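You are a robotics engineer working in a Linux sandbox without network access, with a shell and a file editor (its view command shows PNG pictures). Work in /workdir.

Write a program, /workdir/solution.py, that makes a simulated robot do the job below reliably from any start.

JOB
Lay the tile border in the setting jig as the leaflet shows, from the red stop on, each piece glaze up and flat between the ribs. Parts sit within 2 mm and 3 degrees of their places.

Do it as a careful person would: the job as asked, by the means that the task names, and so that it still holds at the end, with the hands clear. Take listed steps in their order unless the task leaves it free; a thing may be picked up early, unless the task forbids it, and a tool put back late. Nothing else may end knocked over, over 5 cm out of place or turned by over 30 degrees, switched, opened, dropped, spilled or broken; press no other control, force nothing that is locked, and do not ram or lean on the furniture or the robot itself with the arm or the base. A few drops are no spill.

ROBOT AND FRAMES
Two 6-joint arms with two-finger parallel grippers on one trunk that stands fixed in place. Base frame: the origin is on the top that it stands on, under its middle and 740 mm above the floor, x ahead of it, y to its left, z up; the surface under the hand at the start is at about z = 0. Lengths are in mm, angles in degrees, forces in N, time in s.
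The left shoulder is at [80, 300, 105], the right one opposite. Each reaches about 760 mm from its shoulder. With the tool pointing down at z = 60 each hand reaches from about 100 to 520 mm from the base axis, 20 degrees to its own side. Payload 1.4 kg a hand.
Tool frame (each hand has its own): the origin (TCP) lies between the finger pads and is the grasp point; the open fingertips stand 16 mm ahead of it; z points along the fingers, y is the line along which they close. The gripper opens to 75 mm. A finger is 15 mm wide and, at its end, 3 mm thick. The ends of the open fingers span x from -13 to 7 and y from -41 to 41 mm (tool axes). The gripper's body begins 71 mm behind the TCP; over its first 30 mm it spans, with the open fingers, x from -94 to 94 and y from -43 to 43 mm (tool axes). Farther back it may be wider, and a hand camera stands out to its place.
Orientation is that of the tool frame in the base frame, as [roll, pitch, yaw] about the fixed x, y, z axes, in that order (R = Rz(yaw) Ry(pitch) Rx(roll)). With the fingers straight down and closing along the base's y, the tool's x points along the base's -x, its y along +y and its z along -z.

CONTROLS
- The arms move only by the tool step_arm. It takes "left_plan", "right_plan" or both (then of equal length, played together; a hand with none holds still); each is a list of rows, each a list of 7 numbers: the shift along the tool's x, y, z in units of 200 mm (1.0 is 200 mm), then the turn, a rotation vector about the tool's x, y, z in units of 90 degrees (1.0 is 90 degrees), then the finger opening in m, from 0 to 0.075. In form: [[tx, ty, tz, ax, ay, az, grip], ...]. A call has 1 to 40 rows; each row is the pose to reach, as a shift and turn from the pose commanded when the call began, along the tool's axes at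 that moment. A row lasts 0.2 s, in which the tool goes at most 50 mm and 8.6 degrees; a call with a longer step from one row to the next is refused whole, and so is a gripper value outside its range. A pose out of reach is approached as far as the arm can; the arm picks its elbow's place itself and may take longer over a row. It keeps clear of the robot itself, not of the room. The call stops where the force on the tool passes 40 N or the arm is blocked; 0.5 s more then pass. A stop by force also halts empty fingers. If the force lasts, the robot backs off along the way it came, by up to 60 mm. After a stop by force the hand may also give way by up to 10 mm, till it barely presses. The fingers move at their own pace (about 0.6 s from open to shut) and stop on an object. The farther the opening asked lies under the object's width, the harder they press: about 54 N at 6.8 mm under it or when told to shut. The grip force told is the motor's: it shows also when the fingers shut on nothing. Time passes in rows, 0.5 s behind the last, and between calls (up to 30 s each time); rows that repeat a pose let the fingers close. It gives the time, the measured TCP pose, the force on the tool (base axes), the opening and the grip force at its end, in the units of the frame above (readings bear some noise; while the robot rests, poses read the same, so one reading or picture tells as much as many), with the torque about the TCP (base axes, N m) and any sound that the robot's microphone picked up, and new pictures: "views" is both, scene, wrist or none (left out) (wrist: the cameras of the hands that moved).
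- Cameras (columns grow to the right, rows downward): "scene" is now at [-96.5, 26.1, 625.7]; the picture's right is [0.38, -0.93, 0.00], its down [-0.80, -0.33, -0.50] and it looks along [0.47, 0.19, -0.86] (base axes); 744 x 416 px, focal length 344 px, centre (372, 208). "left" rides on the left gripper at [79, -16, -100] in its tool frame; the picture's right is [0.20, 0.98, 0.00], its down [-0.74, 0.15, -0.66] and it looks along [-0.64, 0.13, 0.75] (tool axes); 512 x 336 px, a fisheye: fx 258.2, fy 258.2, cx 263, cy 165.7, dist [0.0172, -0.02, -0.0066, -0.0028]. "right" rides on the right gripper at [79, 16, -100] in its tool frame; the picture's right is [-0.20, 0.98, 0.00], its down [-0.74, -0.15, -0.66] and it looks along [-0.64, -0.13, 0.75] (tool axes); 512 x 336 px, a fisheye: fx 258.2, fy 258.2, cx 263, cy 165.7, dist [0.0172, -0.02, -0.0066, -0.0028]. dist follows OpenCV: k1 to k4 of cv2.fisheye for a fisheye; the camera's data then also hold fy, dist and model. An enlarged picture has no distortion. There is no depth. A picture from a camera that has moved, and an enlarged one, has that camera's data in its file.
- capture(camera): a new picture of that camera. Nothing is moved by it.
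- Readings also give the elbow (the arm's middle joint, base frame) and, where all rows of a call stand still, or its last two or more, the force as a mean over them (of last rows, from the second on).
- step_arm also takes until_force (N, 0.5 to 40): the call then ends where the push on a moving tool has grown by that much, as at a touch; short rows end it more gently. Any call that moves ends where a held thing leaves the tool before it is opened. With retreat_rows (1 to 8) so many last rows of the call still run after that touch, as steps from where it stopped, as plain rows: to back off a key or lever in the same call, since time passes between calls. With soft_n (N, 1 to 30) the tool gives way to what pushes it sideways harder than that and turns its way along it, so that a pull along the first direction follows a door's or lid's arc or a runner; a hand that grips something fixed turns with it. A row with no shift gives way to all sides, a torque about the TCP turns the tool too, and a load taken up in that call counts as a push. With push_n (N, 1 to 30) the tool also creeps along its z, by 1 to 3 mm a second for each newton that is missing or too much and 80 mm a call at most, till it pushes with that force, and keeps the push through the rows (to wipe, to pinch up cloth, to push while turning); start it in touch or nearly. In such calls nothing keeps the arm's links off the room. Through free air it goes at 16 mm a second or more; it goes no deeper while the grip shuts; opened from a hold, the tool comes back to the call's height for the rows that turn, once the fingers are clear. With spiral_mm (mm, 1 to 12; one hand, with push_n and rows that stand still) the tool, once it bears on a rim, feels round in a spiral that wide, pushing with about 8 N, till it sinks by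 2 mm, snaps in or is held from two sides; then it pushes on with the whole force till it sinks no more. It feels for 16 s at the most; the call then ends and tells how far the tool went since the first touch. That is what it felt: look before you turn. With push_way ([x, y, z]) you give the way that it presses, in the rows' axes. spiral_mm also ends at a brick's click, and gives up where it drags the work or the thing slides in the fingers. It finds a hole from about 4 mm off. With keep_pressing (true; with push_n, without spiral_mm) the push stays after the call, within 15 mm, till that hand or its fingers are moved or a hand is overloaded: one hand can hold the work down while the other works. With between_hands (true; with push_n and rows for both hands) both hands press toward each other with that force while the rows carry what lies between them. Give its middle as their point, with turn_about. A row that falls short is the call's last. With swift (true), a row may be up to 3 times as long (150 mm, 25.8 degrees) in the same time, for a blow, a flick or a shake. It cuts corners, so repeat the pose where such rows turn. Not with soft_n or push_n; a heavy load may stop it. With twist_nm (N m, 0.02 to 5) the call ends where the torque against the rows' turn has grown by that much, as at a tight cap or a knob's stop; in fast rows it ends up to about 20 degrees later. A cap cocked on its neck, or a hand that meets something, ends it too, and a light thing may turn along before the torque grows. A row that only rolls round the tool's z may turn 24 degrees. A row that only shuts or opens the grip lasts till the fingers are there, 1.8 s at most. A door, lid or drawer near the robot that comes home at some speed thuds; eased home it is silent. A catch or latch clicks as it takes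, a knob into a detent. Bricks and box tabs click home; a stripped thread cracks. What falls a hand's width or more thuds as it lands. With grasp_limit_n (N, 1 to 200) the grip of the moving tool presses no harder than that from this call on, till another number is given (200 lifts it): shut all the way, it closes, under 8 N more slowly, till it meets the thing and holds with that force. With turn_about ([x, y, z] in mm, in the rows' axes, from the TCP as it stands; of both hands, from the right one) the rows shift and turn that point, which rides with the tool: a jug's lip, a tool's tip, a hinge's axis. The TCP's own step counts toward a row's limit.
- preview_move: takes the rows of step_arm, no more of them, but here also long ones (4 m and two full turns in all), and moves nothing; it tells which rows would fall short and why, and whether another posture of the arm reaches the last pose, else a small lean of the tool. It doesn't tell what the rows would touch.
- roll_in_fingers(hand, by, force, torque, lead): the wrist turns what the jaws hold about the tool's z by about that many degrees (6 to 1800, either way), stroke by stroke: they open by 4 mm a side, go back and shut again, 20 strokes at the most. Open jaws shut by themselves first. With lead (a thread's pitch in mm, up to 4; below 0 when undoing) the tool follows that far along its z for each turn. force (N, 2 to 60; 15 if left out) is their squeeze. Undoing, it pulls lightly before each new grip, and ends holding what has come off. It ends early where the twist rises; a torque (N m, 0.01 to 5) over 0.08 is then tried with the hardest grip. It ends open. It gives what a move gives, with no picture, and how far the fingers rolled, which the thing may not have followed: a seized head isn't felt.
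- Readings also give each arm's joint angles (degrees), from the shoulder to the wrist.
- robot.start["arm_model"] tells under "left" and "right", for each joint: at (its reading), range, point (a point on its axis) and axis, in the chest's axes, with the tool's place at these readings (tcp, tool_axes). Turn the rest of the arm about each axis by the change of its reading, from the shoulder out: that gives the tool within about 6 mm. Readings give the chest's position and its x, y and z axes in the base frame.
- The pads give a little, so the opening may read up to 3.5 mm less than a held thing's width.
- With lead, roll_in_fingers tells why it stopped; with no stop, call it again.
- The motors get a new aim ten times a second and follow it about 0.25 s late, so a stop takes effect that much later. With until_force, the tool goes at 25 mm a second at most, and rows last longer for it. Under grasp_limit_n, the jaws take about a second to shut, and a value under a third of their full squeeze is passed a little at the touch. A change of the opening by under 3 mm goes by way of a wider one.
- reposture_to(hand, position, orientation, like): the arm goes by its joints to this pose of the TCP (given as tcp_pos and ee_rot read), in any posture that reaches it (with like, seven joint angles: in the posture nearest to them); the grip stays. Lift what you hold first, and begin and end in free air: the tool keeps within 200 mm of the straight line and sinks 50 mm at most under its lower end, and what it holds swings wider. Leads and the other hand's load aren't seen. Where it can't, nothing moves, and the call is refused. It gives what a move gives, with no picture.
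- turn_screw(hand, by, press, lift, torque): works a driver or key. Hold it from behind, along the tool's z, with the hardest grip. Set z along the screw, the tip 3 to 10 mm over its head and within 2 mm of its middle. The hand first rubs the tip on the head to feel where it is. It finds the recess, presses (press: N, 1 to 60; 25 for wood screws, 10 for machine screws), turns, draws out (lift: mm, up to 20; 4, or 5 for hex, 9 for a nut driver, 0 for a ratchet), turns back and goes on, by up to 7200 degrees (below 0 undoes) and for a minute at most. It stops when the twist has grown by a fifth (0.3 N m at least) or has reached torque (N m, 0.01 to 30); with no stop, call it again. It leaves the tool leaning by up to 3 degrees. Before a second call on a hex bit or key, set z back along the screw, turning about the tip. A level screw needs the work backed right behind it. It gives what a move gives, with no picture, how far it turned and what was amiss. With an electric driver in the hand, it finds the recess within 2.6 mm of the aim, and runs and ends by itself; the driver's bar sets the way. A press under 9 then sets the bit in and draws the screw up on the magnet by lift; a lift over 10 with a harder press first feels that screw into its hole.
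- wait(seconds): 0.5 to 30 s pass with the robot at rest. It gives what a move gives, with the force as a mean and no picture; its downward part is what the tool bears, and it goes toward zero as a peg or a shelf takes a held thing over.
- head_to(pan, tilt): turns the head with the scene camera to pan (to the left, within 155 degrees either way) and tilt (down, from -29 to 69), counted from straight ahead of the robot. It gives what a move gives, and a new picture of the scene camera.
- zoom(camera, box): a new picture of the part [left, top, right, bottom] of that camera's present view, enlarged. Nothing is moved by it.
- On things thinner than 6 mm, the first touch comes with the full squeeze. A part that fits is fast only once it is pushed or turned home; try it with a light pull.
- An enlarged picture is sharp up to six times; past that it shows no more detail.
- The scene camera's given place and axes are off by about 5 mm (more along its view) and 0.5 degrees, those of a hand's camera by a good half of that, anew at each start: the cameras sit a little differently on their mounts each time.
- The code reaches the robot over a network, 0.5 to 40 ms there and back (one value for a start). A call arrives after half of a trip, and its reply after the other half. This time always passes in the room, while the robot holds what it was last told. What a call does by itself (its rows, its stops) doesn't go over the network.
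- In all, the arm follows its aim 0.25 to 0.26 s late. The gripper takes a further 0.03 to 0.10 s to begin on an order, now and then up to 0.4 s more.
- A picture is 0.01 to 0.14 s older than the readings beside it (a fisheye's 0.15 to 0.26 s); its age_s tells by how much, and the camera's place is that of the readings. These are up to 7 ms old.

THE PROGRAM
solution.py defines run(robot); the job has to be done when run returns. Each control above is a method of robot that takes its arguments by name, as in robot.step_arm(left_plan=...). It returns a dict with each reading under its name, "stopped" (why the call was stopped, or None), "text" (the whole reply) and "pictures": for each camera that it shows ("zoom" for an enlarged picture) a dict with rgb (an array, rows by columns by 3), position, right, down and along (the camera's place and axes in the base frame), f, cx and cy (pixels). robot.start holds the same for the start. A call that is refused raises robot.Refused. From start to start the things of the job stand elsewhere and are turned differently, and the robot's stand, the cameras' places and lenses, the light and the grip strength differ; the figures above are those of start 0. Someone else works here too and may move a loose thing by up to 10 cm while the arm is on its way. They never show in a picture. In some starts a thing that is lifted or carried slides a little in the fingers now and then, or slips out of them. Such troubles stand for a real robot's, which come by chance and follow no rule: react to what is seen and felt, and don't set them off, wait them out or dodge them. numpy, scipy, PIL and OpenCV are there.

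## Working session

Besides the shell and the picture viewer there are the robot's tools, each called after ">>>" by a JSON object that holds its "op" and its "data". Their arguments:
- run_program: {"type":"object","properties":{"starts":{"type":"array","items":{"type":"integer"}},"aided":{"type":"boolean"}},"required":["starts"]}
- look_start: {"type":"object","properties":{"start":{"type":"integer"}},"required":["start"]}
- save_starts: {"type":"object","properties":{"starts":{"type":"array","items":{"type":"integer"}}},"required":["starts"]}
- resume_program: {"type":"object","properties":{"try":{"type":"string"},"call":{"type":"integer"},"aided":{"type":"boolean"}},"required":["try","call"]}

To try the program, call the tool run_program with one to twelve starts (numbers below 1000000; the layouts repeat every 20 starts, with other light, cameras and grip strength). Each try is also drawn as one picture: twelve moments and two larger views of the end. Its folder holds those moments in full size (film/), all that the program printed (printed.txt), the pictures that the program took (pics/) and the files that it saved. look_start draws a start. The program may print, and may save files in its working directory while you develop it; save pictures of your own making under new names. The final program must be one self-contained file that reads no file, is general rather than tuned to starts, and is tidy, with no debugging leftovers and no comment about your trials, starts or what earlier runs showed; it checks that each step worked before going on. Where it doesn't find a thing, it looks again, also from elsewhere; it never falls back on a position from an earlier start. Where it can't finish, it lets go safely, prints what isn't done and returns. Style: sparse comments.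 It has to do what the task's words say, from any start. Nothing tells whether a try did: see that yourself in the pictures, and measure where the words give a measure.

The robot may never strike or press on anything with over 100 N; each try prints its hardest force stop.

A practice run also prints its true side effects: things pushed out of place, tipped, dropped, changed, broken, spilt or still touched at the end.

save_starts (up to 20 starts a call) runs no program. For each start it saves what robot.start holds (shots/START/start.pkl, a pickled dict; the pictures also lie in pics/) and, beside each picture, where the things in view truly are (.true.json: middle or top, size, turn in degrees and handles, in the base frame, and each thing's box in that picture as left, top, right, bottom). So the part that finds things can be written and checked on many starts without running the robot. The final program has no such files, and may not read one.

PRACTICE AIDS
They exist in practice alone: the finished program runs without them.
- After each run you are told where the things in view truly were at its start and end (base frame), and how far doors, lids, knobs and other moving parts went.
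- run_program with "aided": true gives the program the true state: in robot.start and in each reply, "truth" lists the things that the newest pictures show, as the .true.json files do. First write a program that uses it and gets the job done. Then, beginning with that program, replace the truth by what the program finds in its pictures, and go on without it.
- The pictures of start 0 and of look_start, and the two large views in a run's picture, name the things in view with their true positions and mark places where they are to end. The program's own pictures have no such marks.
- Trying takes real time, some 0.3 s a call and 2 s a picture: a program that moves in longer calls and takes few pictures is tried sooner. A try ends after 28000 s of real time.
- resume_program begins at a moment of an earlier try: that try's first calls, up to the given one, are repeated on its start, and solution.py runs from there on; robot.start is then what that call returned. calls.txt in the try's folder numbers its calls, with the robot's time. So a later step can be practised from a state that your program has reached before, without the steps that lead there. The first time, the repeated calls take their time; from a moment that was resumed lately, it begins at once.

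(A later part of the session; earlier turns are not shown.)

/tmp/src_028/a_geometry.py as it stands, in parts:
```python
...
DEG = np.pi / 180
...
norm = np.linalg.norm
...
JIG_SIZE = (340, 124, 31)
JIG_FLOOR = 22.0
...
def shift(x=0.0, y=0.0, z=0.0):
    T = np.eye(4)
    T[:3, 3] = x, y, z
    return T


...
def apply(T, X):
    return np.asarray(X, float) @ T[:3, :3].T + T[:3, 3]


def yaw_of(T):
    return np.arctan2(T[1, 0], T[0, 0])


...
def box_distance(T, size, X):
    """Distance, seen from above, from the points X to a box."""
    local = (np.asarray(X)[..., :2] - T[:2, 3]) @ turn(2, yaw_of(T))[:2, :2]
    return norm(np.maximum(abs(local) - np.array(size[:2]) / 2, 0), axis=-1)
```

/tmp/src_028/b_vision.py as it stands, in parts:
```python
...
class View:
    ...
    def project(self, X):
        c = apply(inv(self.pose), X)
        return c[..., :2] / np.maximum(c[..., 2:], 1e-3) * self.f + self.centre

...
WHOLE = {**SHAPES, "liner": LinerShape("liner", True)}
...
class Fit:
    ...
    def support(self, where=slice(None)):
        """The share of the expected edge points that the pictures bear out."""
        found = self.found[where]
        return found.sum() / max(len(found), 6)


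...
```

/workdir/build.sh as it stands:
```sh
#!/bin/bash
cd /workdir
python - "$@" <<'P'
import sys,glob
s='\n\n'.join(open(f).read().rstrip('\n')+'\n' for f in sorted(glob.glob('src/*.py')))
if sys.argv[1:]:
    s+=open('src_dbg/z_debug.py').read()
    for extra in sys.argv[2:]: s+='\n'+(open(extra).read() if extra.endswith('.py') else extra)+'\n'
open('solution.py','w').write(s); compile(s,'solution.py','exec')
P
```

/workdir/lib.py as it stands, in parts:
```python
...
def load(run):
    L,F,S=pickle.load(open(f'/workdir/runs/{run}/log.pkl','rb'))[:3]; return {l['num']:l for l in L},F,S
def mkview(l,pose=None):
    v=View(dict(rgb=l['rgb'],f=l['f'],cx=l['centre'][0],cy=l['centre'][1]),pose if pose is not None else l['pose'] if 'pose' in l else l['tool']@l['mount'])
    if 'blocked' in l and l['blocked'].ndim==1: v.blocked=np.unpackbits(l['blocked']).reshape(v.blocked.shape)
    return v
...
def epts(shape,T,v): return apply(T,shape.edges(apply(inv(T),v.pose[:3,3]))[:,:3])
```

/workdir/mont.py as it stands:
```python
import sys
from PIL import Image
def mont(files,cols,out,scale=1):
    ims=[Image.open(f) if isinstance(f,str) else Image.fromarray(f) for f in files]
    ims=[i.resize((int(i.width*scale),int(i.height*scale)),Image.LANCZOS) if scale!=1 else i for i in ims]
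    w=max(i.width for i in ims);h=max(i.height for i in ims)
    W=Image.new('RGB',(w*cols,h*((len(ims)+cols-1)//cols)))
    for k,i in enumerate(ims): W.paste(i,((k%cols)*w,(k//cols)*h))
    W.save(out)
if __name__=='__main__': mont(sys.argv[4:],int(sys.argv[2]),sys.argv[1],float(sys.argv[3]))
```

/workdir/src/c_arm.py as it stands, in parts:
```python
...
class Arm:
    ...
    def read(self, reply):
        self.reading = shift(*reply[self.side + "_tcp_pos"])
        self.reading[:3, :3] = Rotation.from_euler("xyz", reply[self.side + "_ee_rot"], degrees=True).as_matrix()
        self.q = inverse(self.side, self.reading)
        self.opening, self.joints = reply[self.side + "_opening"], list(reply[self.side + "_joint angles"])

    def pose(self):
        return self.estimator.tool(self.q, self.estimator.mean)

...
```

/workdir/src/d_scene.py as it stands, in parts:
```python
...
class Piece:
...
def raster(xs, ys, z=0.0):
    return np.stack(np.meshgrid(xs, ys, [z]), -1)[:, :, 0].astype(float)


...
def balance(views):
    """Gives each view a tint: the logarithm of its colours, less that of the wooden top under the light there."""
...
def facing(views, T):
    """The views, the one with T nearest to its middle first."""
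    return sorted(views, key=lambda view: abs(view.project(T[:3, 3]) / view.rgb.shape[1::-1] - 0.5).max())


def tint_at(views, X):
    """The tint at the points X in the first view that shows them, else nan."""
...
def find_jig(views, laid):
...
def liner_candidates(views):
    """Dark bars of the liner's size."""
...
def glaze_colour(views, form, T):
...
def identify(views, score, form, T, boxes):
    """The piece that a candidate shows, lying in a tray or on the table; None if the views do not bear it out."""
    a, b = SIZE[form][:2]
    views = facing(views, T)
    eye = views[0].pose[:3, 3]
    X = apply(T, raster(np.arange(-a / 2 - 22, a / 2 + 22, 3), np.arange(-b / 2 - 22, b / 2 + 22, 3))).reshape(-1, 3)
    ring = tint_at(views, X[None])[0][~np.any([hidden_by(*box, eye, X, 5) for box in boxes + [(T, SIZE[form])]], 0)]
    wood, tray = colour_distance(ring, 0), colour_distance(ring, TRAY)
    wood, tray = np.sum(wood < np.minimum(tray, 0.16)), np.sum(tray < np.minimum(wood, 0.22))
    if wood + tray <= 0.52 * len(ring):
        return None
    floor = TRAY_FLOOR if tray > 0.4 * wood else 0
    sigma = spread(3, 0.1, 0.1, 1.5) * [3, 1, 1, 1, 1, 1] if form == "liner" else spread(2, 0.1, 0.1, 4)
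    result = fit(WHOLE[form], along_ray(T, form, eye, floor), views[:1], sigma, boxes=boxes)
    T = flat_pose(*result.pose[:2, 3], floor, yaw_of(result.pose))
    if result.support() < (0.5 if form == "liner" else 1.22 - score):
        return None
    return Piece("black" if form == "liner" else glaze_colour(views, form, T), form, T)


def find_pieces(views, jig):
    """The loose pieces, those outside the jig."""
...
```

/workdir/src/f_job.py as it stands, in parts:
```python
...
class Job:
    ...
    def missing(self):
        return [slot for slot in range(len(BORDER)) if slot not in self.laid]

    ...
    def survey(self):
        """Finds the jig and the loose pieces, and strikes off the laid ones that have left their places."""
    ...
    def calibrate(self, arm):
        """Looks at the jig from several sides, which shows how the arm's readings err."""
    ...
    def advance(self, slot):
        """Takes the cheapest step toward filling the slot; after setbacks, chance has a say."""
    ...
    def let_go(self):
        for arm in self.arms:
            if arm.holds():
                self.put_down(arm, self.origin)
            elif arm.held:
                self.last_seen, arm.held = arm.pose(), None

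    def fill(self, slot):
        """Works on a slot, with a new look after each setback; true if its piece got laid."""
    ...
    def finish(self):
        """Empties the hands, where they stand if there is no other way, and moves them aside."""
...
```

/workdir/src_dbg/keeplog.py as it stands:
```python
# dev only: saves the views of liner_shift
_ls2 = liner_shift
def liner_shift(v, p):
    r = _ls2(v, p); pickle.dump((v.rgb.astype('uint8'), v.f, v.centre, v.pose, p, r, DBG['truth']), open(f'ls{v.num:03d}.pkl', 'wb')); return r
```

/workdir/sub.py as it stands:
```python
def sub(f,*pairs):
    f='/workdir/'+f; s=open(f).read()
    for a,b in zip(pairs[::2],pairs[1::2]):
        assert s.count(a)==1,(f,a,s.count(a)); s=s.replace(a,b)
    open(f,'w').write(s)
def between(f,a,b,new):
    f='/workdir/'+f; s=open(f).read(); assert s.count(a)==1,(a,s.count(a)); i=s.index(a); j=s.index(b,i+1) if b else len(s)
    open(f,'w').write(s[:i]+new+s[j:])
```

```bash
cd /workdir && diff <(cat /tmp/src_028/d_scene.py) src/d_scene.py; cat > /tmp/t6.py <<'E'
exec(open('/workdir/lib.py').read())
from PIL import Image
for f in ['020_start6_0','025_start26_0']:
    tr,S=pickle.load(open(f'/tmp/sv/{f}.pkl','rb')); V=[mkview(s) for s in S]; balance(V)
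    J=find_jig(V,{})
    C=liner_candidates(V)
    print(f,[(round(s,2),T[:2,3].round().tolist()) for s,_,T in C])
    print([(t['name'],t['centre']) for t in tr if 'liner' in t['name']])
    ps=find_pieces(V,J)
    ims=[]
    for p in ps:
        if p.form=='liner':
            print(p.pose[:3,3],yaw_of(p.pose)/DEG)
            v=facing(V,p.pose)[0]
            im=v.rgb.astype('uint8').copy()
            for u in v.project(epts(WHOLE['liner'],p.pose,v)): cv2.circle(im,tuple(u.astype(int)),1,(0,255,255),-1)
            ims.append(im)
    Image.fromarray(np.vstack(ims)).save(f'/workdir/v/x_{f}.png')
E
python /tmp/t6.py
```

```text
165c165
<     return [(score + 1, "liner", shift(0, 0, -11) @ T) for score, T in strongest(peaks, 25)[:6]]
---
>     return [(score + 1, "liner", shift(0, 0, -11) @ T) for score, T in strongest(peaks, 25)[:12]]
171c171,173
<     tint = np.median(tint_at(facing(views, T), apply(T, raster(share * a, share * b, h))), (0, 1))
---
>     tint = np.median(tint_at(facing(views, T), apply(T, raster(share * a, share * b, min(h, 17)))), (0, 1))
>     if form == "liner":
>         return "black" if tint.mean() < -0.6 else "bare"
213c215,216
<     """Rough poses of pieces of that kind that are none of the known ones: they lean on something, or lie on the jig."""
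---
>     """(score, piece) for rough poses of pieces of that kind that are none of the known ones: they lean on something,
>     or lie on the jig. What lies square with the jig is more likely a part of it."""
216c219
<     for _, _, T in liner_candidates(views) if form == "liner" else tile_candidates(views, form):
---
>     for score, _, T in liner_candidates(views) if form == "liner" else tile_candidates(views, form):
218,219c221,222
<         twins = [along_ray(p.pose, form, eye, T[2, 3]) for p in known + strays if p.kind == kind]
<         if form != "liner" and glaze_colour(views, form, T) != colour or any(
---
>         twins = [along_ray(p.pose, form, eye, T[2, 3]) for p in known + [p for _, p in strays] if p.kind == kind]
>         if glaze_colour(views, form, T) != colour or any(
222,224c225,230
<         high = along_ray(T, form, eye, JIG_FLOOR + 6)
<         pose = high if box_distance(jig, JIG_SIZE, high[:3, 3]) == 0 else along_ray(T, form, eye, 10)
<         strays.append(Piece(colour, form, pose, askew=True))
---
>         pose = along_ray(T, form, eye, JIG_FLOOR + 6)
>         if box_distance(jig, JIG_SIZE, pose[:3, 3]) > 0:
>             pose = along_ray(T, form, eye, 10)
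>         elif abs(np.sin(2 * yaw_of(inv(jig) @ pose))) < np.sin(14 * DEG):
>             score -= 0.8
>         strays.append((score, Piece(colour, form, pose, askew=True)))
020_start6_0 [(np.float32(1.96), [371.0, -611.0]), (np.float32(1.92), [362.0, -554.0]), (np.float32(1.61), [308.0, -617.0]), (np.float32(1.59), [329.0, -561.0]), (np.float32(1.58), [480.0, -606.0]), (np.float32(1.56), [438.0, -610.0]), (np.float32(1.53), [393.0, 400.0]), (np.float32(1.51), [535.0, -608.0]), (np.float32(1.5), [462.0, -553.0]), (np.float32(1.46), [506.0, -542.0]), (np.float32(1.46), [397.0, -605.0]), (np.float32(1.45), [436.0, -547.0])]
[('black pencil liner', [367.0, -557.0, 15.0]), ('black pencil liner', [372.0, -611.0, 15.0])]
[ 370.03 -614.45    4.  ] 5.221498552202635
[ 364.87 -560.12    4.  ] 5.256076164486529
[410.78 414.63   0.  ] 0.3543606591798138
025_start26_0 [(np.float32(1.98), [366.0, -617.0]), (np.float32(1.95), [363.0, -563.0]), (np.float32(1.62), [330.0, -567.0]), (np.float32(1.59), [300.0, -624.0]), (np.float32(1.59), [404.0, -613.0]), (np.float32(1.58), [474.0, -612.0]), (np.float32(1.58), [329.0, -621.0]), (np.float32(1.56), [394.0, 391.0]), (np.float32(1.54), [435.0, -616.0]), (np.float32(1.51), [532.0, -614.0]), (np.float32(1.49), [456.0, -559.0]), (np.float32(1.47), [495.0, -548.0])]
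[('black pencil liner', [367.0, -557.0, 15.0]), ('black pencil liner', [372.0, -611.0, 15.0])]
[ 370.19 -621.9     4.  ] 5.416969235714647
[ 365.12 -567.87    4.  ] 5.413905767772862
[414.44 406.92   0.  ] 0.23233414247953993
```

View /workdir/v/x_020_start6_0.png

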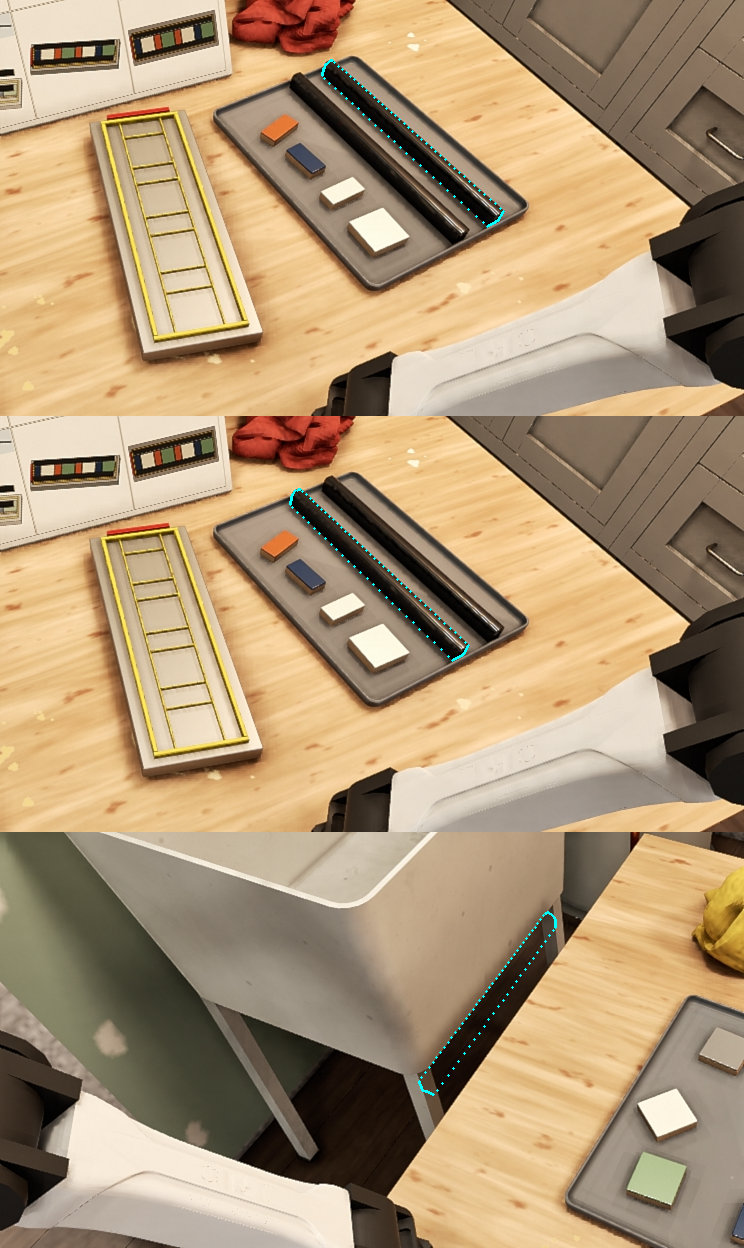

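```bash
cd /workdir && cat > t_lin3.py <<'E'
import os; os.environ['OMP_NUM_THREADS']='1'; os.environ['OPENBLAS_NUM_THREADS']='1'
exec(open('/workdir/lib.py').read())
cv2.setNumThreads(1)
from multiprocessing import Pool
def one(f):
    tr,S=pickle.load(open(f,'rb')); V=[mkview(s) for s in S]; balance(V); laid=S[0].get('laid',{})
    J=find_jig(V,laid); out=[]; pieces=[]
    T=[x for x in tr if 'liner' in x['name']]
    global fit
    f0=fit; sup=[]
    def f1(*a,**k):
        r=f0(*a,**k); sup.append(r.support()); return r
    fit=f1
    for k,(score,form,C) in enumerate(liner_candidates(V)):
        boxes=[(p.pose,p.size) for p in pieces]+[(shift(0,0,-JIG_FLOOR)@J,JIG_SIZE)]
        if all(box_distance(*b,C[:3,3])>6 for b in boxes):
            p=identify(V,score,form,C,boxes)
            if p:
                pieces.append(p)
                d=min([norm(p.pose[:2,3]-x['centre'][:2]) for x in T],default=999)
                vs=facing(V,p.pose)
                fl=[np.nanmedian(tint_at(vs,apply(p.pose,raster(np.arange(-130,131,10),[y],z))).mean(-1)) for y,z in((-27,9),(0,15),(27,9))]
                out.append((f[8:-4],k,round(float(score-1),2),round(sup[-1],2),round(d),np.round(fl,2).tolist()))
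    fit=f0
    return out
if __name__=='__main__':
    R=[r for o in Pool(2).imap(one,sorted(glob.glob('/tmp/sv/*.pkl'))) for r in o]
    pickle.dump(R,open('/tmp/lin3.pkl','wb'))
    true=[r for r in R if r[4]<30]
    print(len(true),'true; rank max',max(r[1] for r in true))
    for key in (2,3): print(key,[r for r in sorted(true,key=lambda r:r[key])[:6]])
    print('false',[r for r in R if r[4]>=30])
E
time python t_lin3.py
```

```text
161 true; rank max 2
2 [('026_start53_1', 2, 0.67, np.float64(0.64), 13, [-0.27, -1.39, -0.21]), ('020_start19_0', 1, 0.7, np.float64(0.84), 13, [-0.1, -1.01, -0.04]), ('026_start33_0', 1, 0.7, np.float64(0.72), 8, [-0.27, -1.41, -0.31]), ('020_start13_0', 1, 0.71, np.float64(0.8), 2, [-0.23, -1.39, -0.28]), ('025_start22_0', 1, 0.71, np.float64(0.75), 7, [-0.22, -1.26, -0.28]), ('026_start39_0', 1, 0.71, np.float64(0.81), 10, [-0.12, -1.05, -0.04])]
3 [('025_start34_1', 0, 0.79, np.float64(0.54), 10, [-0.26, -1.39, -0.23]), ('025_start29_0', 0, 0.83, np.float64(0.56), 14, [-0.3, -1.45, -0.3]), ('020_start5_0', 1, 0.76, np.float64(0.58), 12, [-0.27, -1.49, -0.21]), ('025_start21_2', 1, 0.84, np.float64(0.59), 11, [-0.3, -1.49, -0.34]), ('025_start34_0', 0, 0.79, np.float64(0.59), 13, [-0.27, -1.4, -0.23]), ('025_start34_2', 1, 0.78, np.float64(0.59), 14, [-0.26, -1.39, -0.24])]
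false [('020_start6_0', 6, 0.53, np.float64(0.65), 973, [-1.86, -2.06, -0.43]), ('025_start26_0', 7, 0.56, np.float64(0.7), 965, [-1.83, -2.08, -0.41])]
real	1m30.953s
user	2m57.825s
sys	0m1.384s
```

```bash
cd /workdir && cmp solution.py keep/clean_028.py && python - <<'E'
from sub import *
sub('src/d_scene.py','''    return Piece("black" if form == "liner" else glaze_colour(views, form, T), form, T)
''','''    if form != "liner":
        return Piece(glaze_colour(views, form, T), form, T)
    stripes = [glaze_colour(views, form, T @ shift(0, aside)) for aside in (-27, 0, 27)]
    return Piece("black", form, T) if stripes == ["bare", "black", "bare"] else None
''')
E
time python t_scene2.py 2>&1 | cut -c1-220 | tail -30
```

```text
020_start15_2 white square tile z[4.0, 39.0]:white square z4.0 dyaw 8
020_start18_0 EXTRA orange narrow [461. 524.   4.] | MISSED orange narrow tile [447.0, 507.0, 10.0] tilt 0
020_start19_0 EXTRA black liner [ 311. -197.    4.] | MISSED black pencil liner [333.0, -201.0, 15.0] tilt 0
020_start6_0 MISSED black pencil liner [367.0, -557.0, 15.0] tilt 0 | MISSED black pencil liner [372.0, -611.0, 15.0] tilt 0
025_start26_0 MISSED black pencil liner [367.0, -557.0, 15.0] tilt 0 | MISSED black pencil liner [372.0, -611.0, 15.0] tilt 0
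91 surveys, mean 3.9 max 4.7 s
real	2m56.767s
user	5m44.722s
sys	0m4.072s
```

```bash
cd /workdir && python - <<'E'
import pickle,numpy as np
R=pickle.load(open('/tmp/lin3.pkl','rb'))
true=[r for r in R if r[4]<30]
for r in sorted(true,key=lambda r:min(r[5][0],r[5][2]))[:8]: print(r)
print()
for r in sorted(true,key=lambda r:min(r[5][0],r[5][2])-r[5][1])[:5]: print(r)
print()
for r in sorted(true,key=lambda r:-r[5][1])[:5]: print(r)
E
```

```text
('025_start26_0', 0, 0.98, np.float64(0.99), 11, [-0.18, -1.21, -0.45])
('025_start26_0', 1, 0.95, np.float64(0.98), 11, [-0.42, -1.29, -0.44])
('020_start6_0', 1, 0.92, np.float64(0.99), 4, [-0.33, -1.19, -0.38])
('025_start23_0', 0, 0.81, np.float64(0.66), 7, [-0.3, -1.51, -0.37])
('020_start6_0', 0, 0.96, np.float64(0.98), 4, [-0.18, -1.16, -0.36])
('025_start23_0', 1, 0.81, np.float64(0.68), 10, [-0.36, -1.34, -0.32])
('025_start23_1', 0, 0.81, np.float64(0.75), 10, [-0.36, -1.39, -0.32])
('025_start23_1', 1, 0.81, np.float64(0.68), 7, [-0.3, -1.51, -0.36])

('025_start26_0', 0, 0.98, np.float64(0.99), 11, [-0.18, -1.21, -0.45])
('020_start5_0', 0, 0.84, np.float64(0.85), 6, [0.01, -0.88, -0.1])
('025_start27_0', 1, 0.85, np.float64(0.93), 6, [-0.05, -0.89, -0.11])
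('025_start27_1', 0, 0.85, np.float64(0.94), 6, [-0.05, -0.88, -0.1])
('020_start6_0', 0, 0.96, np.float64(0.98), 4, [-0.18, -1.16, -0.36])

('020_start5_0', 0, 0.84, np.float64(0.85), 6, [0.01, -0.88, -0.1])
('025_start27_1', 0, 0.85, np.float64(0.94), 6, [-0.05, -0.88, -0.1])
('025_start27_0', 1, 0.85, np.float64(0.93), 6, [-0.05, -0.89, -0.11])
('020_start7_0', 1, 0.85, np.float64(0.95), 6, [-0.04, -0.93, -0.09])
('020_start19_0', 1, 0.7, np.float64(0.84), 13, [-0.1, -1.01, -0.04])
```

```bash
cd /workdir && python - <<'E'
from sub import *
sub('src/d_scene.py','''    stripes = [glaze_colour(views, form, T @ shift(0, aside)) for aside in (-27, 0, 27)]
    return Piece("black", form, T) if stripes == ["bare", "black", "bare"] else None
''','''    flanks = [glaze_colour(views, form, T @ shift(0, aside, -8)) for aside in (-27, 27)]
    return None if "black" in flanks else Piece("black", form, T)
''','tint.mean() < -0.6 else','tint.mean() < -0.67 else')
E
time python t_scene2.py 2>&1 | cut -c1-220 | tail -30; cat t_rev.py
```

```text
020_start15_2 white square tile z[4.0, 39.0]:white square z4.0 dyaw 8
020_start18_0 EXTRA orange narrow [461. 524.   4.] | MISSED orange narrow tile [447.0, 507.0, 10.0] tilt 0
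020_start19_0 EXTRA black liner [ 311. -197.    4.] | MISSED black pencil liner [333.0, -201.0, 15.0] tilt 0
91 surveys, mean 3.9 max 4.4 s
import pickle,sys,glob,numpy as np
exec('\n\n'.join(open(f).read() for f in sorted(glob.glob('/workdir/src/*.py'))))
np.set_printoptions(precision=2,suppress=True,linewidth=200)
def surveys(pattern):
    for f in sorted(glob.glob(pattern)):
        S=pickle.load(open(f,'rb'))
        for k in range(0,len(S)-4,5):
            views=[View(dict(rgb=s['rgb'],f=s['f'],cx=s['centre'][0],cy=s['centre'][1]),s['pose']) for s in S[k:k+5]]
            truth={(t['name'],*t['centre']):t for s in S[k:k+5] for t in (s['truth'] or [])}
            yield f.split('/')[1],k//5,views,S[k].get('laid',{}),list(truth.values())
if __name__=='__main__':
    tints={}
    for name,k,views,laid,truth in surveys('runs/0[23][0-9]_*/scene.pkl'):
        if len(laid)<9: continue
        balance(views); jig=find_jig(views,laid)
        if jig is None: print(name,k,'NO JIG'); continue
        bad=[]
        for slot,T in laid.items():
            c,form=BORDER[slot]; a,b,h=SIZE[form]; share=np.linspace(-.35,.35,7)
            t=np.median(tint_at(facing(views,jig),apply(jig@T,raster(share*a,share*b,h-4*(form=='liner')))),(0,1))
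            tints.setdefault(c,[]).append(t)
            if form!='liner' and min(GLAZES,key=lambda n:colour_distance(t,GLAZES[n]))!=c: bad.append((slot,c,t))
        s=9;T=shift(*SLOTS[9]);a,b,h=SIZE['liner']
        tints.setdefault('empty',[]).append(np.median(tint_at(facing(views,jig),apply(jig@T,raster(share*a,share*b,h-4))),(0,1)))
        if bad: print(name,k,bad)
    for c,t in tints.items(): print(c,len(t),np.median(t,0),np.percentile(np.mean(t,1),[0,5,50,95,100]))
real	2m59.352s
user	5m49.009s
sys	0m3.652s
```

```bash
cd /workdir && python - <<'E'
from sub import *
between('src/f_job.py','    def fill(self, slot):','    def finish(self):','''    def fill(self, slot):
        """Works on the first empty slot, with a new look after each setback; false if it has to be given up."""
        self.setbacks, self.planner.failures, self.detour, unsure = 0, [], False, self.jig is None
        for _ in range(48):
            if self.missing()[:1] != [slot] or self.setbacks == 8:
                break
            try:
                if unsure:
                    self.let_go()
                    self.survey()
                    unsure = False
                    continue
                for arm in self.arms:
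                    if arm not in self.calibrated:
                        self.calibrate(arm)
                self.advance(slot)
            except Trouble as trouble:
                print(f"Looking again: {trouble}.")
                unsure, self.setbacks = True, self.setbacks + 1
                self.detour = self.setbacks % 2 == 0
        return self.missing()[:1] != [slot]

''')
E
time python t_rev.py 2>&1 | tail -20; ls runs | tail -20; df -h /workdir /tmp | cat
```

```text
027_start57 3 [(0, 'blue', array([-0.54, -0.36,  0.03]))]
030_start115 6 [(5, 'white', array([-0.14, -0.04,  0.18])), (7, 'green', array([-1.79, -1.79, -1.65]))]
blue 20 [-1.54 -1.08 -0.43] [-1.86 -1.19 -1.02 -0.71 -0.29]
white 20 [0.08 0.24 0.49] [-0.    0.19  0.27  0.31  0.32]
orange 20 [-0.03 -0.48 -0.87] [-0.92 -0.6  -0.46 -0.43 -0.36]
green 20 [-0.31 -0.04 -0.04] [-1.74 -0.36 -0.12 -0.1  -0.1 ]
black 10 [-1.47 -1.46 -1.32] [-1.55 -1.54 -1.42 -1.26 -1.25]
empty 10 [-0.2  -0.12 -0.34] [-1.57 -1.07 -0.21 -0.11 -0.11]
027_start41
027_start43
027_start57
028_start1000
028_start1001
028_start1002
028_start1003
028_start1004
028_start1005
028_start1006
028_start1007
028_start1008
028_start1009
029_start1000
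030_start110
030_start111
030_start112
030_start113
030_start114
030_start115
Filesystem      Size  Used Avail Use% Mounted on
/dev/vda        252G  4.8G   77G   6% /
/dev/vda        252G  4.8G   77G   6% /
real	0m15.011s
user	0m18.785s
sys	0m0.281s
```

```bash
cd /workdir && ./build.sh dbg src_dbg/keeplog.py src_dbg/inject.py "DROPS={1:2,2:2,8:2,9:1}; TRACE=False; VERBOSE=False" && python -c "import solution"
```

```text
(no output)
```

>>> {"op": "run_program", "data": {"starts": [110,111,115,116], "aided": true}}

```text
start 110: the program ran to its end; ended at 2758 s after 1744 calls; force stops 0; side effects: none; picture: runs/031_start110/film.png
truly, at the start (base frame, mm): setting jig middle [387.0, 175.0, 16.0], turned 70.0 degrees; blue narrow tile middle [251.0, 471.0, 10.0], turned -86.0 degrees; white square tile middle [349.0, 594.0, 10.0], turned 84.0 degrees; orange narrow tile middle [470.0, -83.0, 10.0], turned 164.0 degrees; green square tile middle [248.0, 571.0, 10.0], turned -84.0 degrees; orange narrow tile middle [441.0, 475.0, 10.0], turned -91.0 degrees; white square tile middle [268.0, -83.0, 10.0], turned -98.0 degrees; blue narrow tile middle [398.0, -92.0, 10.0], turned -91.0 degrees; green square tile middle [359.0, 452.0, 10.0], turned -31.0 degrees; black pencil liner middle [361.0, -166.0, 15.0], turned -5.0 degrees; black pencil liner middle [356.0, -220.0, 15.0], turned -5.0 degrees; grey trim tray middle [362.0, -154.0, 7.0], turned -95.0 degrees; grey tile tray middle [345.0, 528.0, 7.0], turned -89.0 degrees; white narrow tile middle [334.0, -91.0, 10.0], turned -5.0 degrees; red t-shirt middle [670.0, -231.0, 34.0]; grey square tile middle [438.0, 575.0, 10.0], turned -92.0 degrees
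truly, at the end (base frame, mm): setting jig middle [387.0, 175.0, 16.0], turned 70.0 degrees; blue narrow tile middle [338.0, 41.0, 28.0], turned 70.0 degrees; white square tile middle [352.0, 78.0, 28.0], turned 70.0 degrees; orange narrow tile middle [392.0, 188.0, 28.0], turned -110.0 degrees; green square tile middle [379.0, 151.0, 28.0], turned 160.0 degrees; orange narrow tile middle [365.0, 114.0, 28.0], turned -110.0 degrees; white square tile middle [405.0, 224.0, 28.0], turned -110.0 degrees; blue narrow tile middle [418.0, 261.0, 28.0], turned -110.0 degrees; green square tile middle [432.0, 297.0, 28.0], turned -110.0 degrees; black pencil liner middle [354.0, 186.0, 33.0], turned 70.0 degrees; black pencil liner middle [421.0, 163.0, 33.0], turned -110.0 degrees
Looking again: the white square is not in the fingers.
Looking again: the white square is not in the fingers.
Looking again: the white square is not in the fingers.
Looking again: the orange narrow is not in the fingers.
Looking again: the orange narrow is not in the fingers.
Looking again: the black liner is not in the fingers.
Looking again: the black liner is not in the fingers.
Looking again: the liner is not in its place.
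Looking again: the black liner is not in the fingers.
Looking again: the black liner is not where it was.
Looking again: the black liner is not where it was.
Looking again: the black liner is not in the fingers.
The border is laid.

start 111: the program ran to its end; ended at 849 s after 523 calls; force stops 0; side effects: none; picture: runs/031_start111/film.png
truly, at the start (base frame, mm): setting jig middle [370.0, 160.0, 16.0], turned -90.0 degrees; blue narrow tile middle [267.0, 436.0, 10.0], turned -93.0 degrees; white square tile middle [364.0, 544.0, 10.0], turned 46.0 degrees; orange narrow tile middle [475.0, -99.0, 10.0], turned -89.0 degrees; green square tile middle [277.0, 536.0, 10.0], turned -91.0 degrees; orange narrow tile middle [456.0, 417.0, 10.0], turned -98.0 degrees; white square tile middle [275.0, -98.0, 10.0], turned -94.0 degrees; blue narrow tile middle [405.0, -98.0, 10.0], turned -87.0 degrees; green square tile middle [362.0, 432.0, 10.0], turned -97.0 degrees; black pencil liner middle [374.0, -174.0, 15.0], turned -1.0 degrees; black pencil liner middle [372.0, -228.0, 15.0], turned -1.0 degrees; grey trim tray middle [374.0, -162.0, 7.0], turned -91.0 degrees; white narrow tile middle [341.0, -101.0, 10.0], turned -1.0 degrees; grey tile tray middle [367.0, 481.0, 7.0], turned -96.0 degrees; red t-shirt middle [670.0, -231.0, 34.0]; grey square tile middle [466.0, 516.0, 10.0], turned -99.0 degrees
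truly, at the end (base frame, mm): setting jig middle [370.0, 160.0, 16.0], turned -90.0 degrees; blue narrow tile middle [370.0, 302.0, 28.0], turned -90.0 degrees; white square tile middle [390.0, 480.0, 16.0], turned 35.0 degrees; orange narrow tile middle [370.0, 225.0, 28.0], turned 90.0 degrees; green square tile middle [370.0, 186.0, 28.0], turned 1.0 degrees; orange narrow tile middle [490.0, 319.0, 6.0], turned -121.0 degrees; white square tile middle [370.0, 263.0, 28.0], turned 90.0 degrees; blue narrow tile middle [405.0, -98.0, 10.0], turned -87.0 degrees; green square tile middle [362.0, 431.0, 10.0], turned -97.0 degrees; black pencil liner middle [374.0, -174.0, 15.0], turned -1.0 degrees; black pencil liner middle [372.0, -228.0, 15.0], turned -1.0 degrees
Looking again: the white square is not in the fingers.
Looking again: the white square is not in the fingers.
Looking again: the orange narrow is not in the fingers.
Looking again: the orange narrow is not in the fingers.
Looking again: no orange narrow is in sight and in reach.
Looking again: no orange narrow is in sight and in reach.
Looking again: no orange narrow is in sight and in reach.
Looking again: no orange narrow is in sight and in reach.
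Looking again: no orange narrow is in sight and in reach.
Looking again: no orange narrow is in sight and in reach.
Looking again: no orange narrow is in sight and in reach.
Looking again: no orange narrow is in sight and in reach.
Not laid: pieces 5 (orange narrow), 6 (white square), 7 (blue narrow), 8 (green square), 9 (black liner), 10 (black liner).

start 115: the program ran to its end; ended at 774 s after 453 calls; force stops 0; side effects: none; picture: runs/031_start115/film.png
truly, at the start (base frame, mm): setting jig middle [370.0, 160.0, 16.0], turned -90.0 degrees; blue narrow tile middle [245.0, 448.0, 10.0], turned -149.0 degrees; white square tile middle [329.0, 562.0, 10.0], turned -119.0 degrees; orange narrow tile middle [457.0, -82.0, 10.0], turned -84.0 degrees; green square tile middle [251.0, 557.0, 10.0], turned -80.0 degrees; orange narrow tile middle [449.0, 474.0, 10.0], turned -87.0 degrees; white square tile middle [261.0, -116.0, 10.0], turned -116.0 degrees; blue narrow tile middle [387.0, -86.0, 10.0], turned -82.0 degrees; green square tile middle [354.0, 471.0, 10.0], turned -86.0 degrees; black pencil liner middle [362.0, -165.0, 15.0], turned 4.0 degrees; black pencil liner middle [365.0, -259.0, 15.0], turned 3.0 degrees; grey trim tray middle [361.0, -153.0, 7.0], turned -86.0 degrees; grey tile tray middle [350.0, 520.0, 7.0], turned -85.0 degrees; white narrow tile middle [324.0, -96.0, 10.0], turned 4.0 degrees; grey square tile middle [441.0, 573.0, 10.0], turned -88.0 degrees; red t-shirt middle [670.0, -231.0, 34.0]
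truly, at the end (base frame, mm): setting jig middle [370.0, 160.0, 16.0], turned -90.0 degrees; blue narrow tile middle [370.0, 302.0, 28.0], turned -89.0 degrees; white square tile middle [389.0, 363.0, 6.0], turned -159.0 degrees; orange narrow tile middle [370.0, 225.0, 28.0], turned 90.0 degrees; green square tile middle [251.0, 557.0, 10.0], turned -80.0 degrees; orange narrow tile middle [474.0, 348.0, 6.0], turned 151.0 degrees; white square tile middle [370.0, 263.0, 28.0], turned 180.0 degrees; blue narrow tile middle [387.0, -86.0, 10.0], turned -82.0 degrees; green square tile middle [370.0, 186.0, 28.0], turned -90.0 degrees; black pencil liner middle [362.0, -165.0, 15.0], turned 4.0 degrees; black pencil liner middle [365.0, -259.0, 15.0], turned 3.0 degrees
Looking again: the white square is not in the fingers.
Looking again: the white square is not in the fingers.
Looking again: the white square is not where it was.
Looking again: the orange narrow is not in the fingers.
Looking again: the orange narrow is not in the fingers.
Looking again: no orange narrow is in sight and in reach.
Looking again: no orange narrow is in sight and in reach.
Looking again: no orange narrow is in sight and in reach.
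Looking again: no orange narrow is in sight and in reach.
Looking again: no orange narrow is in sight and in reach.
Looking again: no orange narrow is in sight and in reach.
Looking again: no orange narrow is in sight and in reach.
Looking again: no orange narrow is in sight and in reach.
Not laid: pieces 5 (orange narrow), 6 (white square), 7 (blue narrow), 8 (green square), 9 (black liner), 10 (black liner).

start 116: the program ran to its end; ended at 375 s after 233 calls; force stops 0; side effects: none; picture: runs/031_start116/film.png
truly, at the start (base frame, mm): setting jig middle [320.0, 210.0, 16.0], turned -90.0 degrees; blue narrow tile middle [224.0, 509.0, 10.0], turned -92.0 degrees; white square tile middle [338.0, 620.0, 10.0], turned -131.0 degrees; orange narrow tile middle [425.0, -50.0, 10.0], turned -88.0 degrees; green square tile middle [216.0, 616.0, 10.0], turned -139.0 degrees; orange narrow tile middle [413.0, 491.0, 10.0], turned -97.0 degrees; white square tile middle [225.0, -53.0, 10.0], turned -93.0 degrees; blue narrow tile middle [355.0, -50.0, 10.0], turned -86.0 degrees; green square tile middle [309.0, 498.0, 10.0], turned -73.0 degrees; black pencil liner middle [325.0, -127.0, 15.0], turned 0.0 degrees; black pencil liner middle [325.0, -181.0, 15.0], turned 0.0 degrees; grey trim tray middle [325.0, -115.0, 7.0], turned -90.0 degrees; tile border leaflet middle [637.0, 205.0, 133.0], turned -91.0 degrees; red t-shirt middle [620.0, -181.0, 34.0]; white narrow tile middle [291.0, -55.0, 10.0], turned 0.0 degrees; grey tile tray middle [323.0, 555.0, 7.0], turned -95.0 degrees
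truly, at the end (base frame, mm): setting jig middle [320.0, 210.0, 16.0], turned -90.0 degrees; blue narrow tile middle [320.0, 353.0, 28.0], turned -90.0 degrees; white square tile middle [338.0, 620.0, 10.0], turned -131.0 degrees; orange narrow tile middle [347.0, -14.0, 16.0], turned -88.0 degrees; orange narrow tile middle [402.0, 387.0, 6.0], turned 80.0 degrees; white square tile middle [320.0, 313.0, 28.0], turned 0.0 degrees; blue narrow tile middle [355.0, -50.0, 10.0], turned -86.0 degrees; green square tile middle [309.0, 498.0, 10.0], turned -73.0 degrees; black pencil liner middle [325.0, -127.0, 15.0], turned 0.0 degrees; black pencil liner middle [325.0, -181.0, 15.0], turned 0.0 degrees
Looking again: the orange narrow is not in the fingers.
Looking again: the orange narrow is not in the fingers.
Looking again: no orange narrow is in sight and in reach.
Looking again: no orange narrow is in sight and in reach.
Looking again: no orange narrow is in sight and in reach.
Looking again: no orange narrow is in sight and in reach.
Looking again: no orange narrow is in sight and in reach.
Looking again: no orange narrow is in sight and in reach.
Looking again: no orange narrow is in sight and in reach.
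Looking again: no orange narrow is in sight and in reach.
Not laid: pieces 3 (orange narrow), 4 (green square), 5 (orange narrow), 6 (white square), 7 (blue narrow), 8 (green square), 9 (black liner), 10 (black liner).
```

```bash
cd /workdir && for s in 111 115 116; do echo == $s; grep -nE "INJECTED|survey|ODD|TROUBLE" runs/031_start$s/dbg.txt | cut -c1-330 | tail -12 | head -8; ls runs/031_start$s | grep -v "^h[0-9]" | tr '\n' ' '; ls runs/031_start$s/pics | tail -4; done
```

```text
== 111
111:[835] survey jig [373.84 156.12] -90 far 528 black liner 372,-234,4; black liner 373,-180,4; white narrow 341,-107,4; grey square 472,513,4; green square 367,428,4; blue narrow 404,-104,4; grey narrow 494,315,0
112:[835]   ODD white square tile [390.0, 480.0, 16.0] yaw 35.0 tilt 12 [4.0, 29.0]
113:[835]   ODD orange narrow tile [490.0, 319.0, 6.0] yaw -121.0 tilt 180 [0.0, 12.0]
114:[835] TROUBLE no orange narrow is in sight and in reach call 509 pic 58
115:[842] survey jig [374.42 156.63] -90 far 528 black liner 372,-234,4; black liner 374,-180,4; white narrow 342,-107,4; grey square 472,514,4; green square 367,429,4; blue narrow 405,-104,4; grey narrow 495,316,0; white square 401,483,4
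116:[842]   ODD white square tile [390.0, 480.0, 16.0] yaw 35.0 tilt 12 [4.0, 29.0]
117:[842]   ODD orange narrow tile [490.0, 319.0, 6.0] yaw -121.0 tilt 180 [0.0, 12.0]
118:[842] TROUBLE no orange narrow is in sight and in reach call 516 pic 58
calls.txt dbg.txt film film.png odd01.pkl odd02.pkl odd03.pkl odd04.pkl odd05.pkl odd06.pkl odd07.pkl odd08.pkl odd09.pkl odd10.pkl odd11.pkl odd12.pkl pics printed.txt scene.pkl solution.py 567_zoom.json
567_zoom.png
568_zoom.json
568_zoom.png
== 115
93:[752] survey jig [375.52 156.78] -90 far 522 black liner 360,-253,4; black liner 363,-170,4; white narrow 326,-101,4; grey square 449,573,4; white square 395,362,0; blue narrow 390,-92,4; green square 259,559,4; grey narrow 481,345,0
94:[752]   ODD orange narrow tile [474.0, 348.0, 6.0] yaw 151.0 tilt 180 [0.0, 12.0]
95:[752] TROUBLE no orange narrow is in sight and in reach call 432 pic 51
96:[759] survey jig [375.79 156.8 ] -90 far 522 black liner 363,-171,4; black liner 368,-268,4; white narrow 326,-101,4; grey square 449,573,4; white square 395,362,0; blue narrow 390,-93,4; green square 259,558,4; grey narrow 481,345,0
97:[759]   ODD orange narrow tile [474.0, 348.0, 6.0] yaw 151.0 tilt 180 [0.0, 12.0]
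98:[759] TROUBLE no orange narrow is in sight and in reach call 439 pic 51
99:[767] survey jig [375.54 156.86] -90 far 522 black liner 368,-266,4; black liner 363,-171,4; white narrow 326,-101,4; grey square 449,573,4; white square 395,362,0; blue narrow 389,-92,4; green square 258,558,4; grey narrow 481,345,0
100:[767]   ODD orange narrow tile [474.0, 348.0, 6.0] yaw 151.0 tilt 180 [0.0, 12.0]
calls.txt dbg.txt film film.png lt025.pkl odd02.pkl odd03.pkl odd04.pkl odd05.pkl odd06.pkl odd07.pkl odd08.pkl odd09.pkl odd10.pkl odd11.pkl odd12.pkl odd13.pkl pics printed.txt scene.pkl solution.py 496_zoom.json
496_zoom.png
497_zoom.json
497_zoom.png
== 116
49:[354] survey jig [316.57 197.3 ] -90 far 497 black liner 312,-188,4; black liner 343,-133,4; white narrow 280,-60,4; white square 335,607,4; grey square 421,579,4; green square 306,487,4; green square 213,606,4; blue narrow 344,-56,4; grey narrow 400,375,0
50:[354]   ODD orange narrow tile [402.0, 387.0, 6.0] yaw 80.0 tilt 180 [0.0, 12.0]
51:[354] TROUBLE no orange narrow is in sight and in reach call 212 pic 28
52:[361] survey jig [318.26 197.79] -90 far 497 black liner 314,-188,4; black liner 338,-134,4; white narrow 281,-61,4; white square 336,608,4; grey square 422,580,4; green narrow 221,596,4; green square 308,488,4; blue narrow 345,-56,4; grey narrow 402,376,0
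53:[361]   ODD orange narrow tile [402.0, 387.0, 6.0] yaw 80.0 tilt 180 [0.0, 12.0]
54:[361] TROUBLE no orange narrow is in sight and in reach call 219 pic 28
55:[369] survey jig [317.26 196.99] -90 far 497 black liner 313,-188,4; black liner 312,-134,4; white narrow 280,-61,4; white square 335,607,4; grey square 421,579,4; green square 308,487,4; green square 213,605,4; blue narrow 344,-56,4; grey narrow 400,374,0
56:[369]   ODD orange narrow tile [402.0, 387.0, 6.0] yaw 80.0 tilt 180 [0.0, 12.0]
calls.txt dbg.txt film film.png odd01.pkl odd02.pkl odd03.pkl odd04.pkl odd05.pkl odd06.pkl odd07.pkl odd08.pkl odd09.pkl pics printed.txt scene.pkl solution.py 263_zoom.json
263_zoom.png
264_zoom.json
264_zoom.png
```

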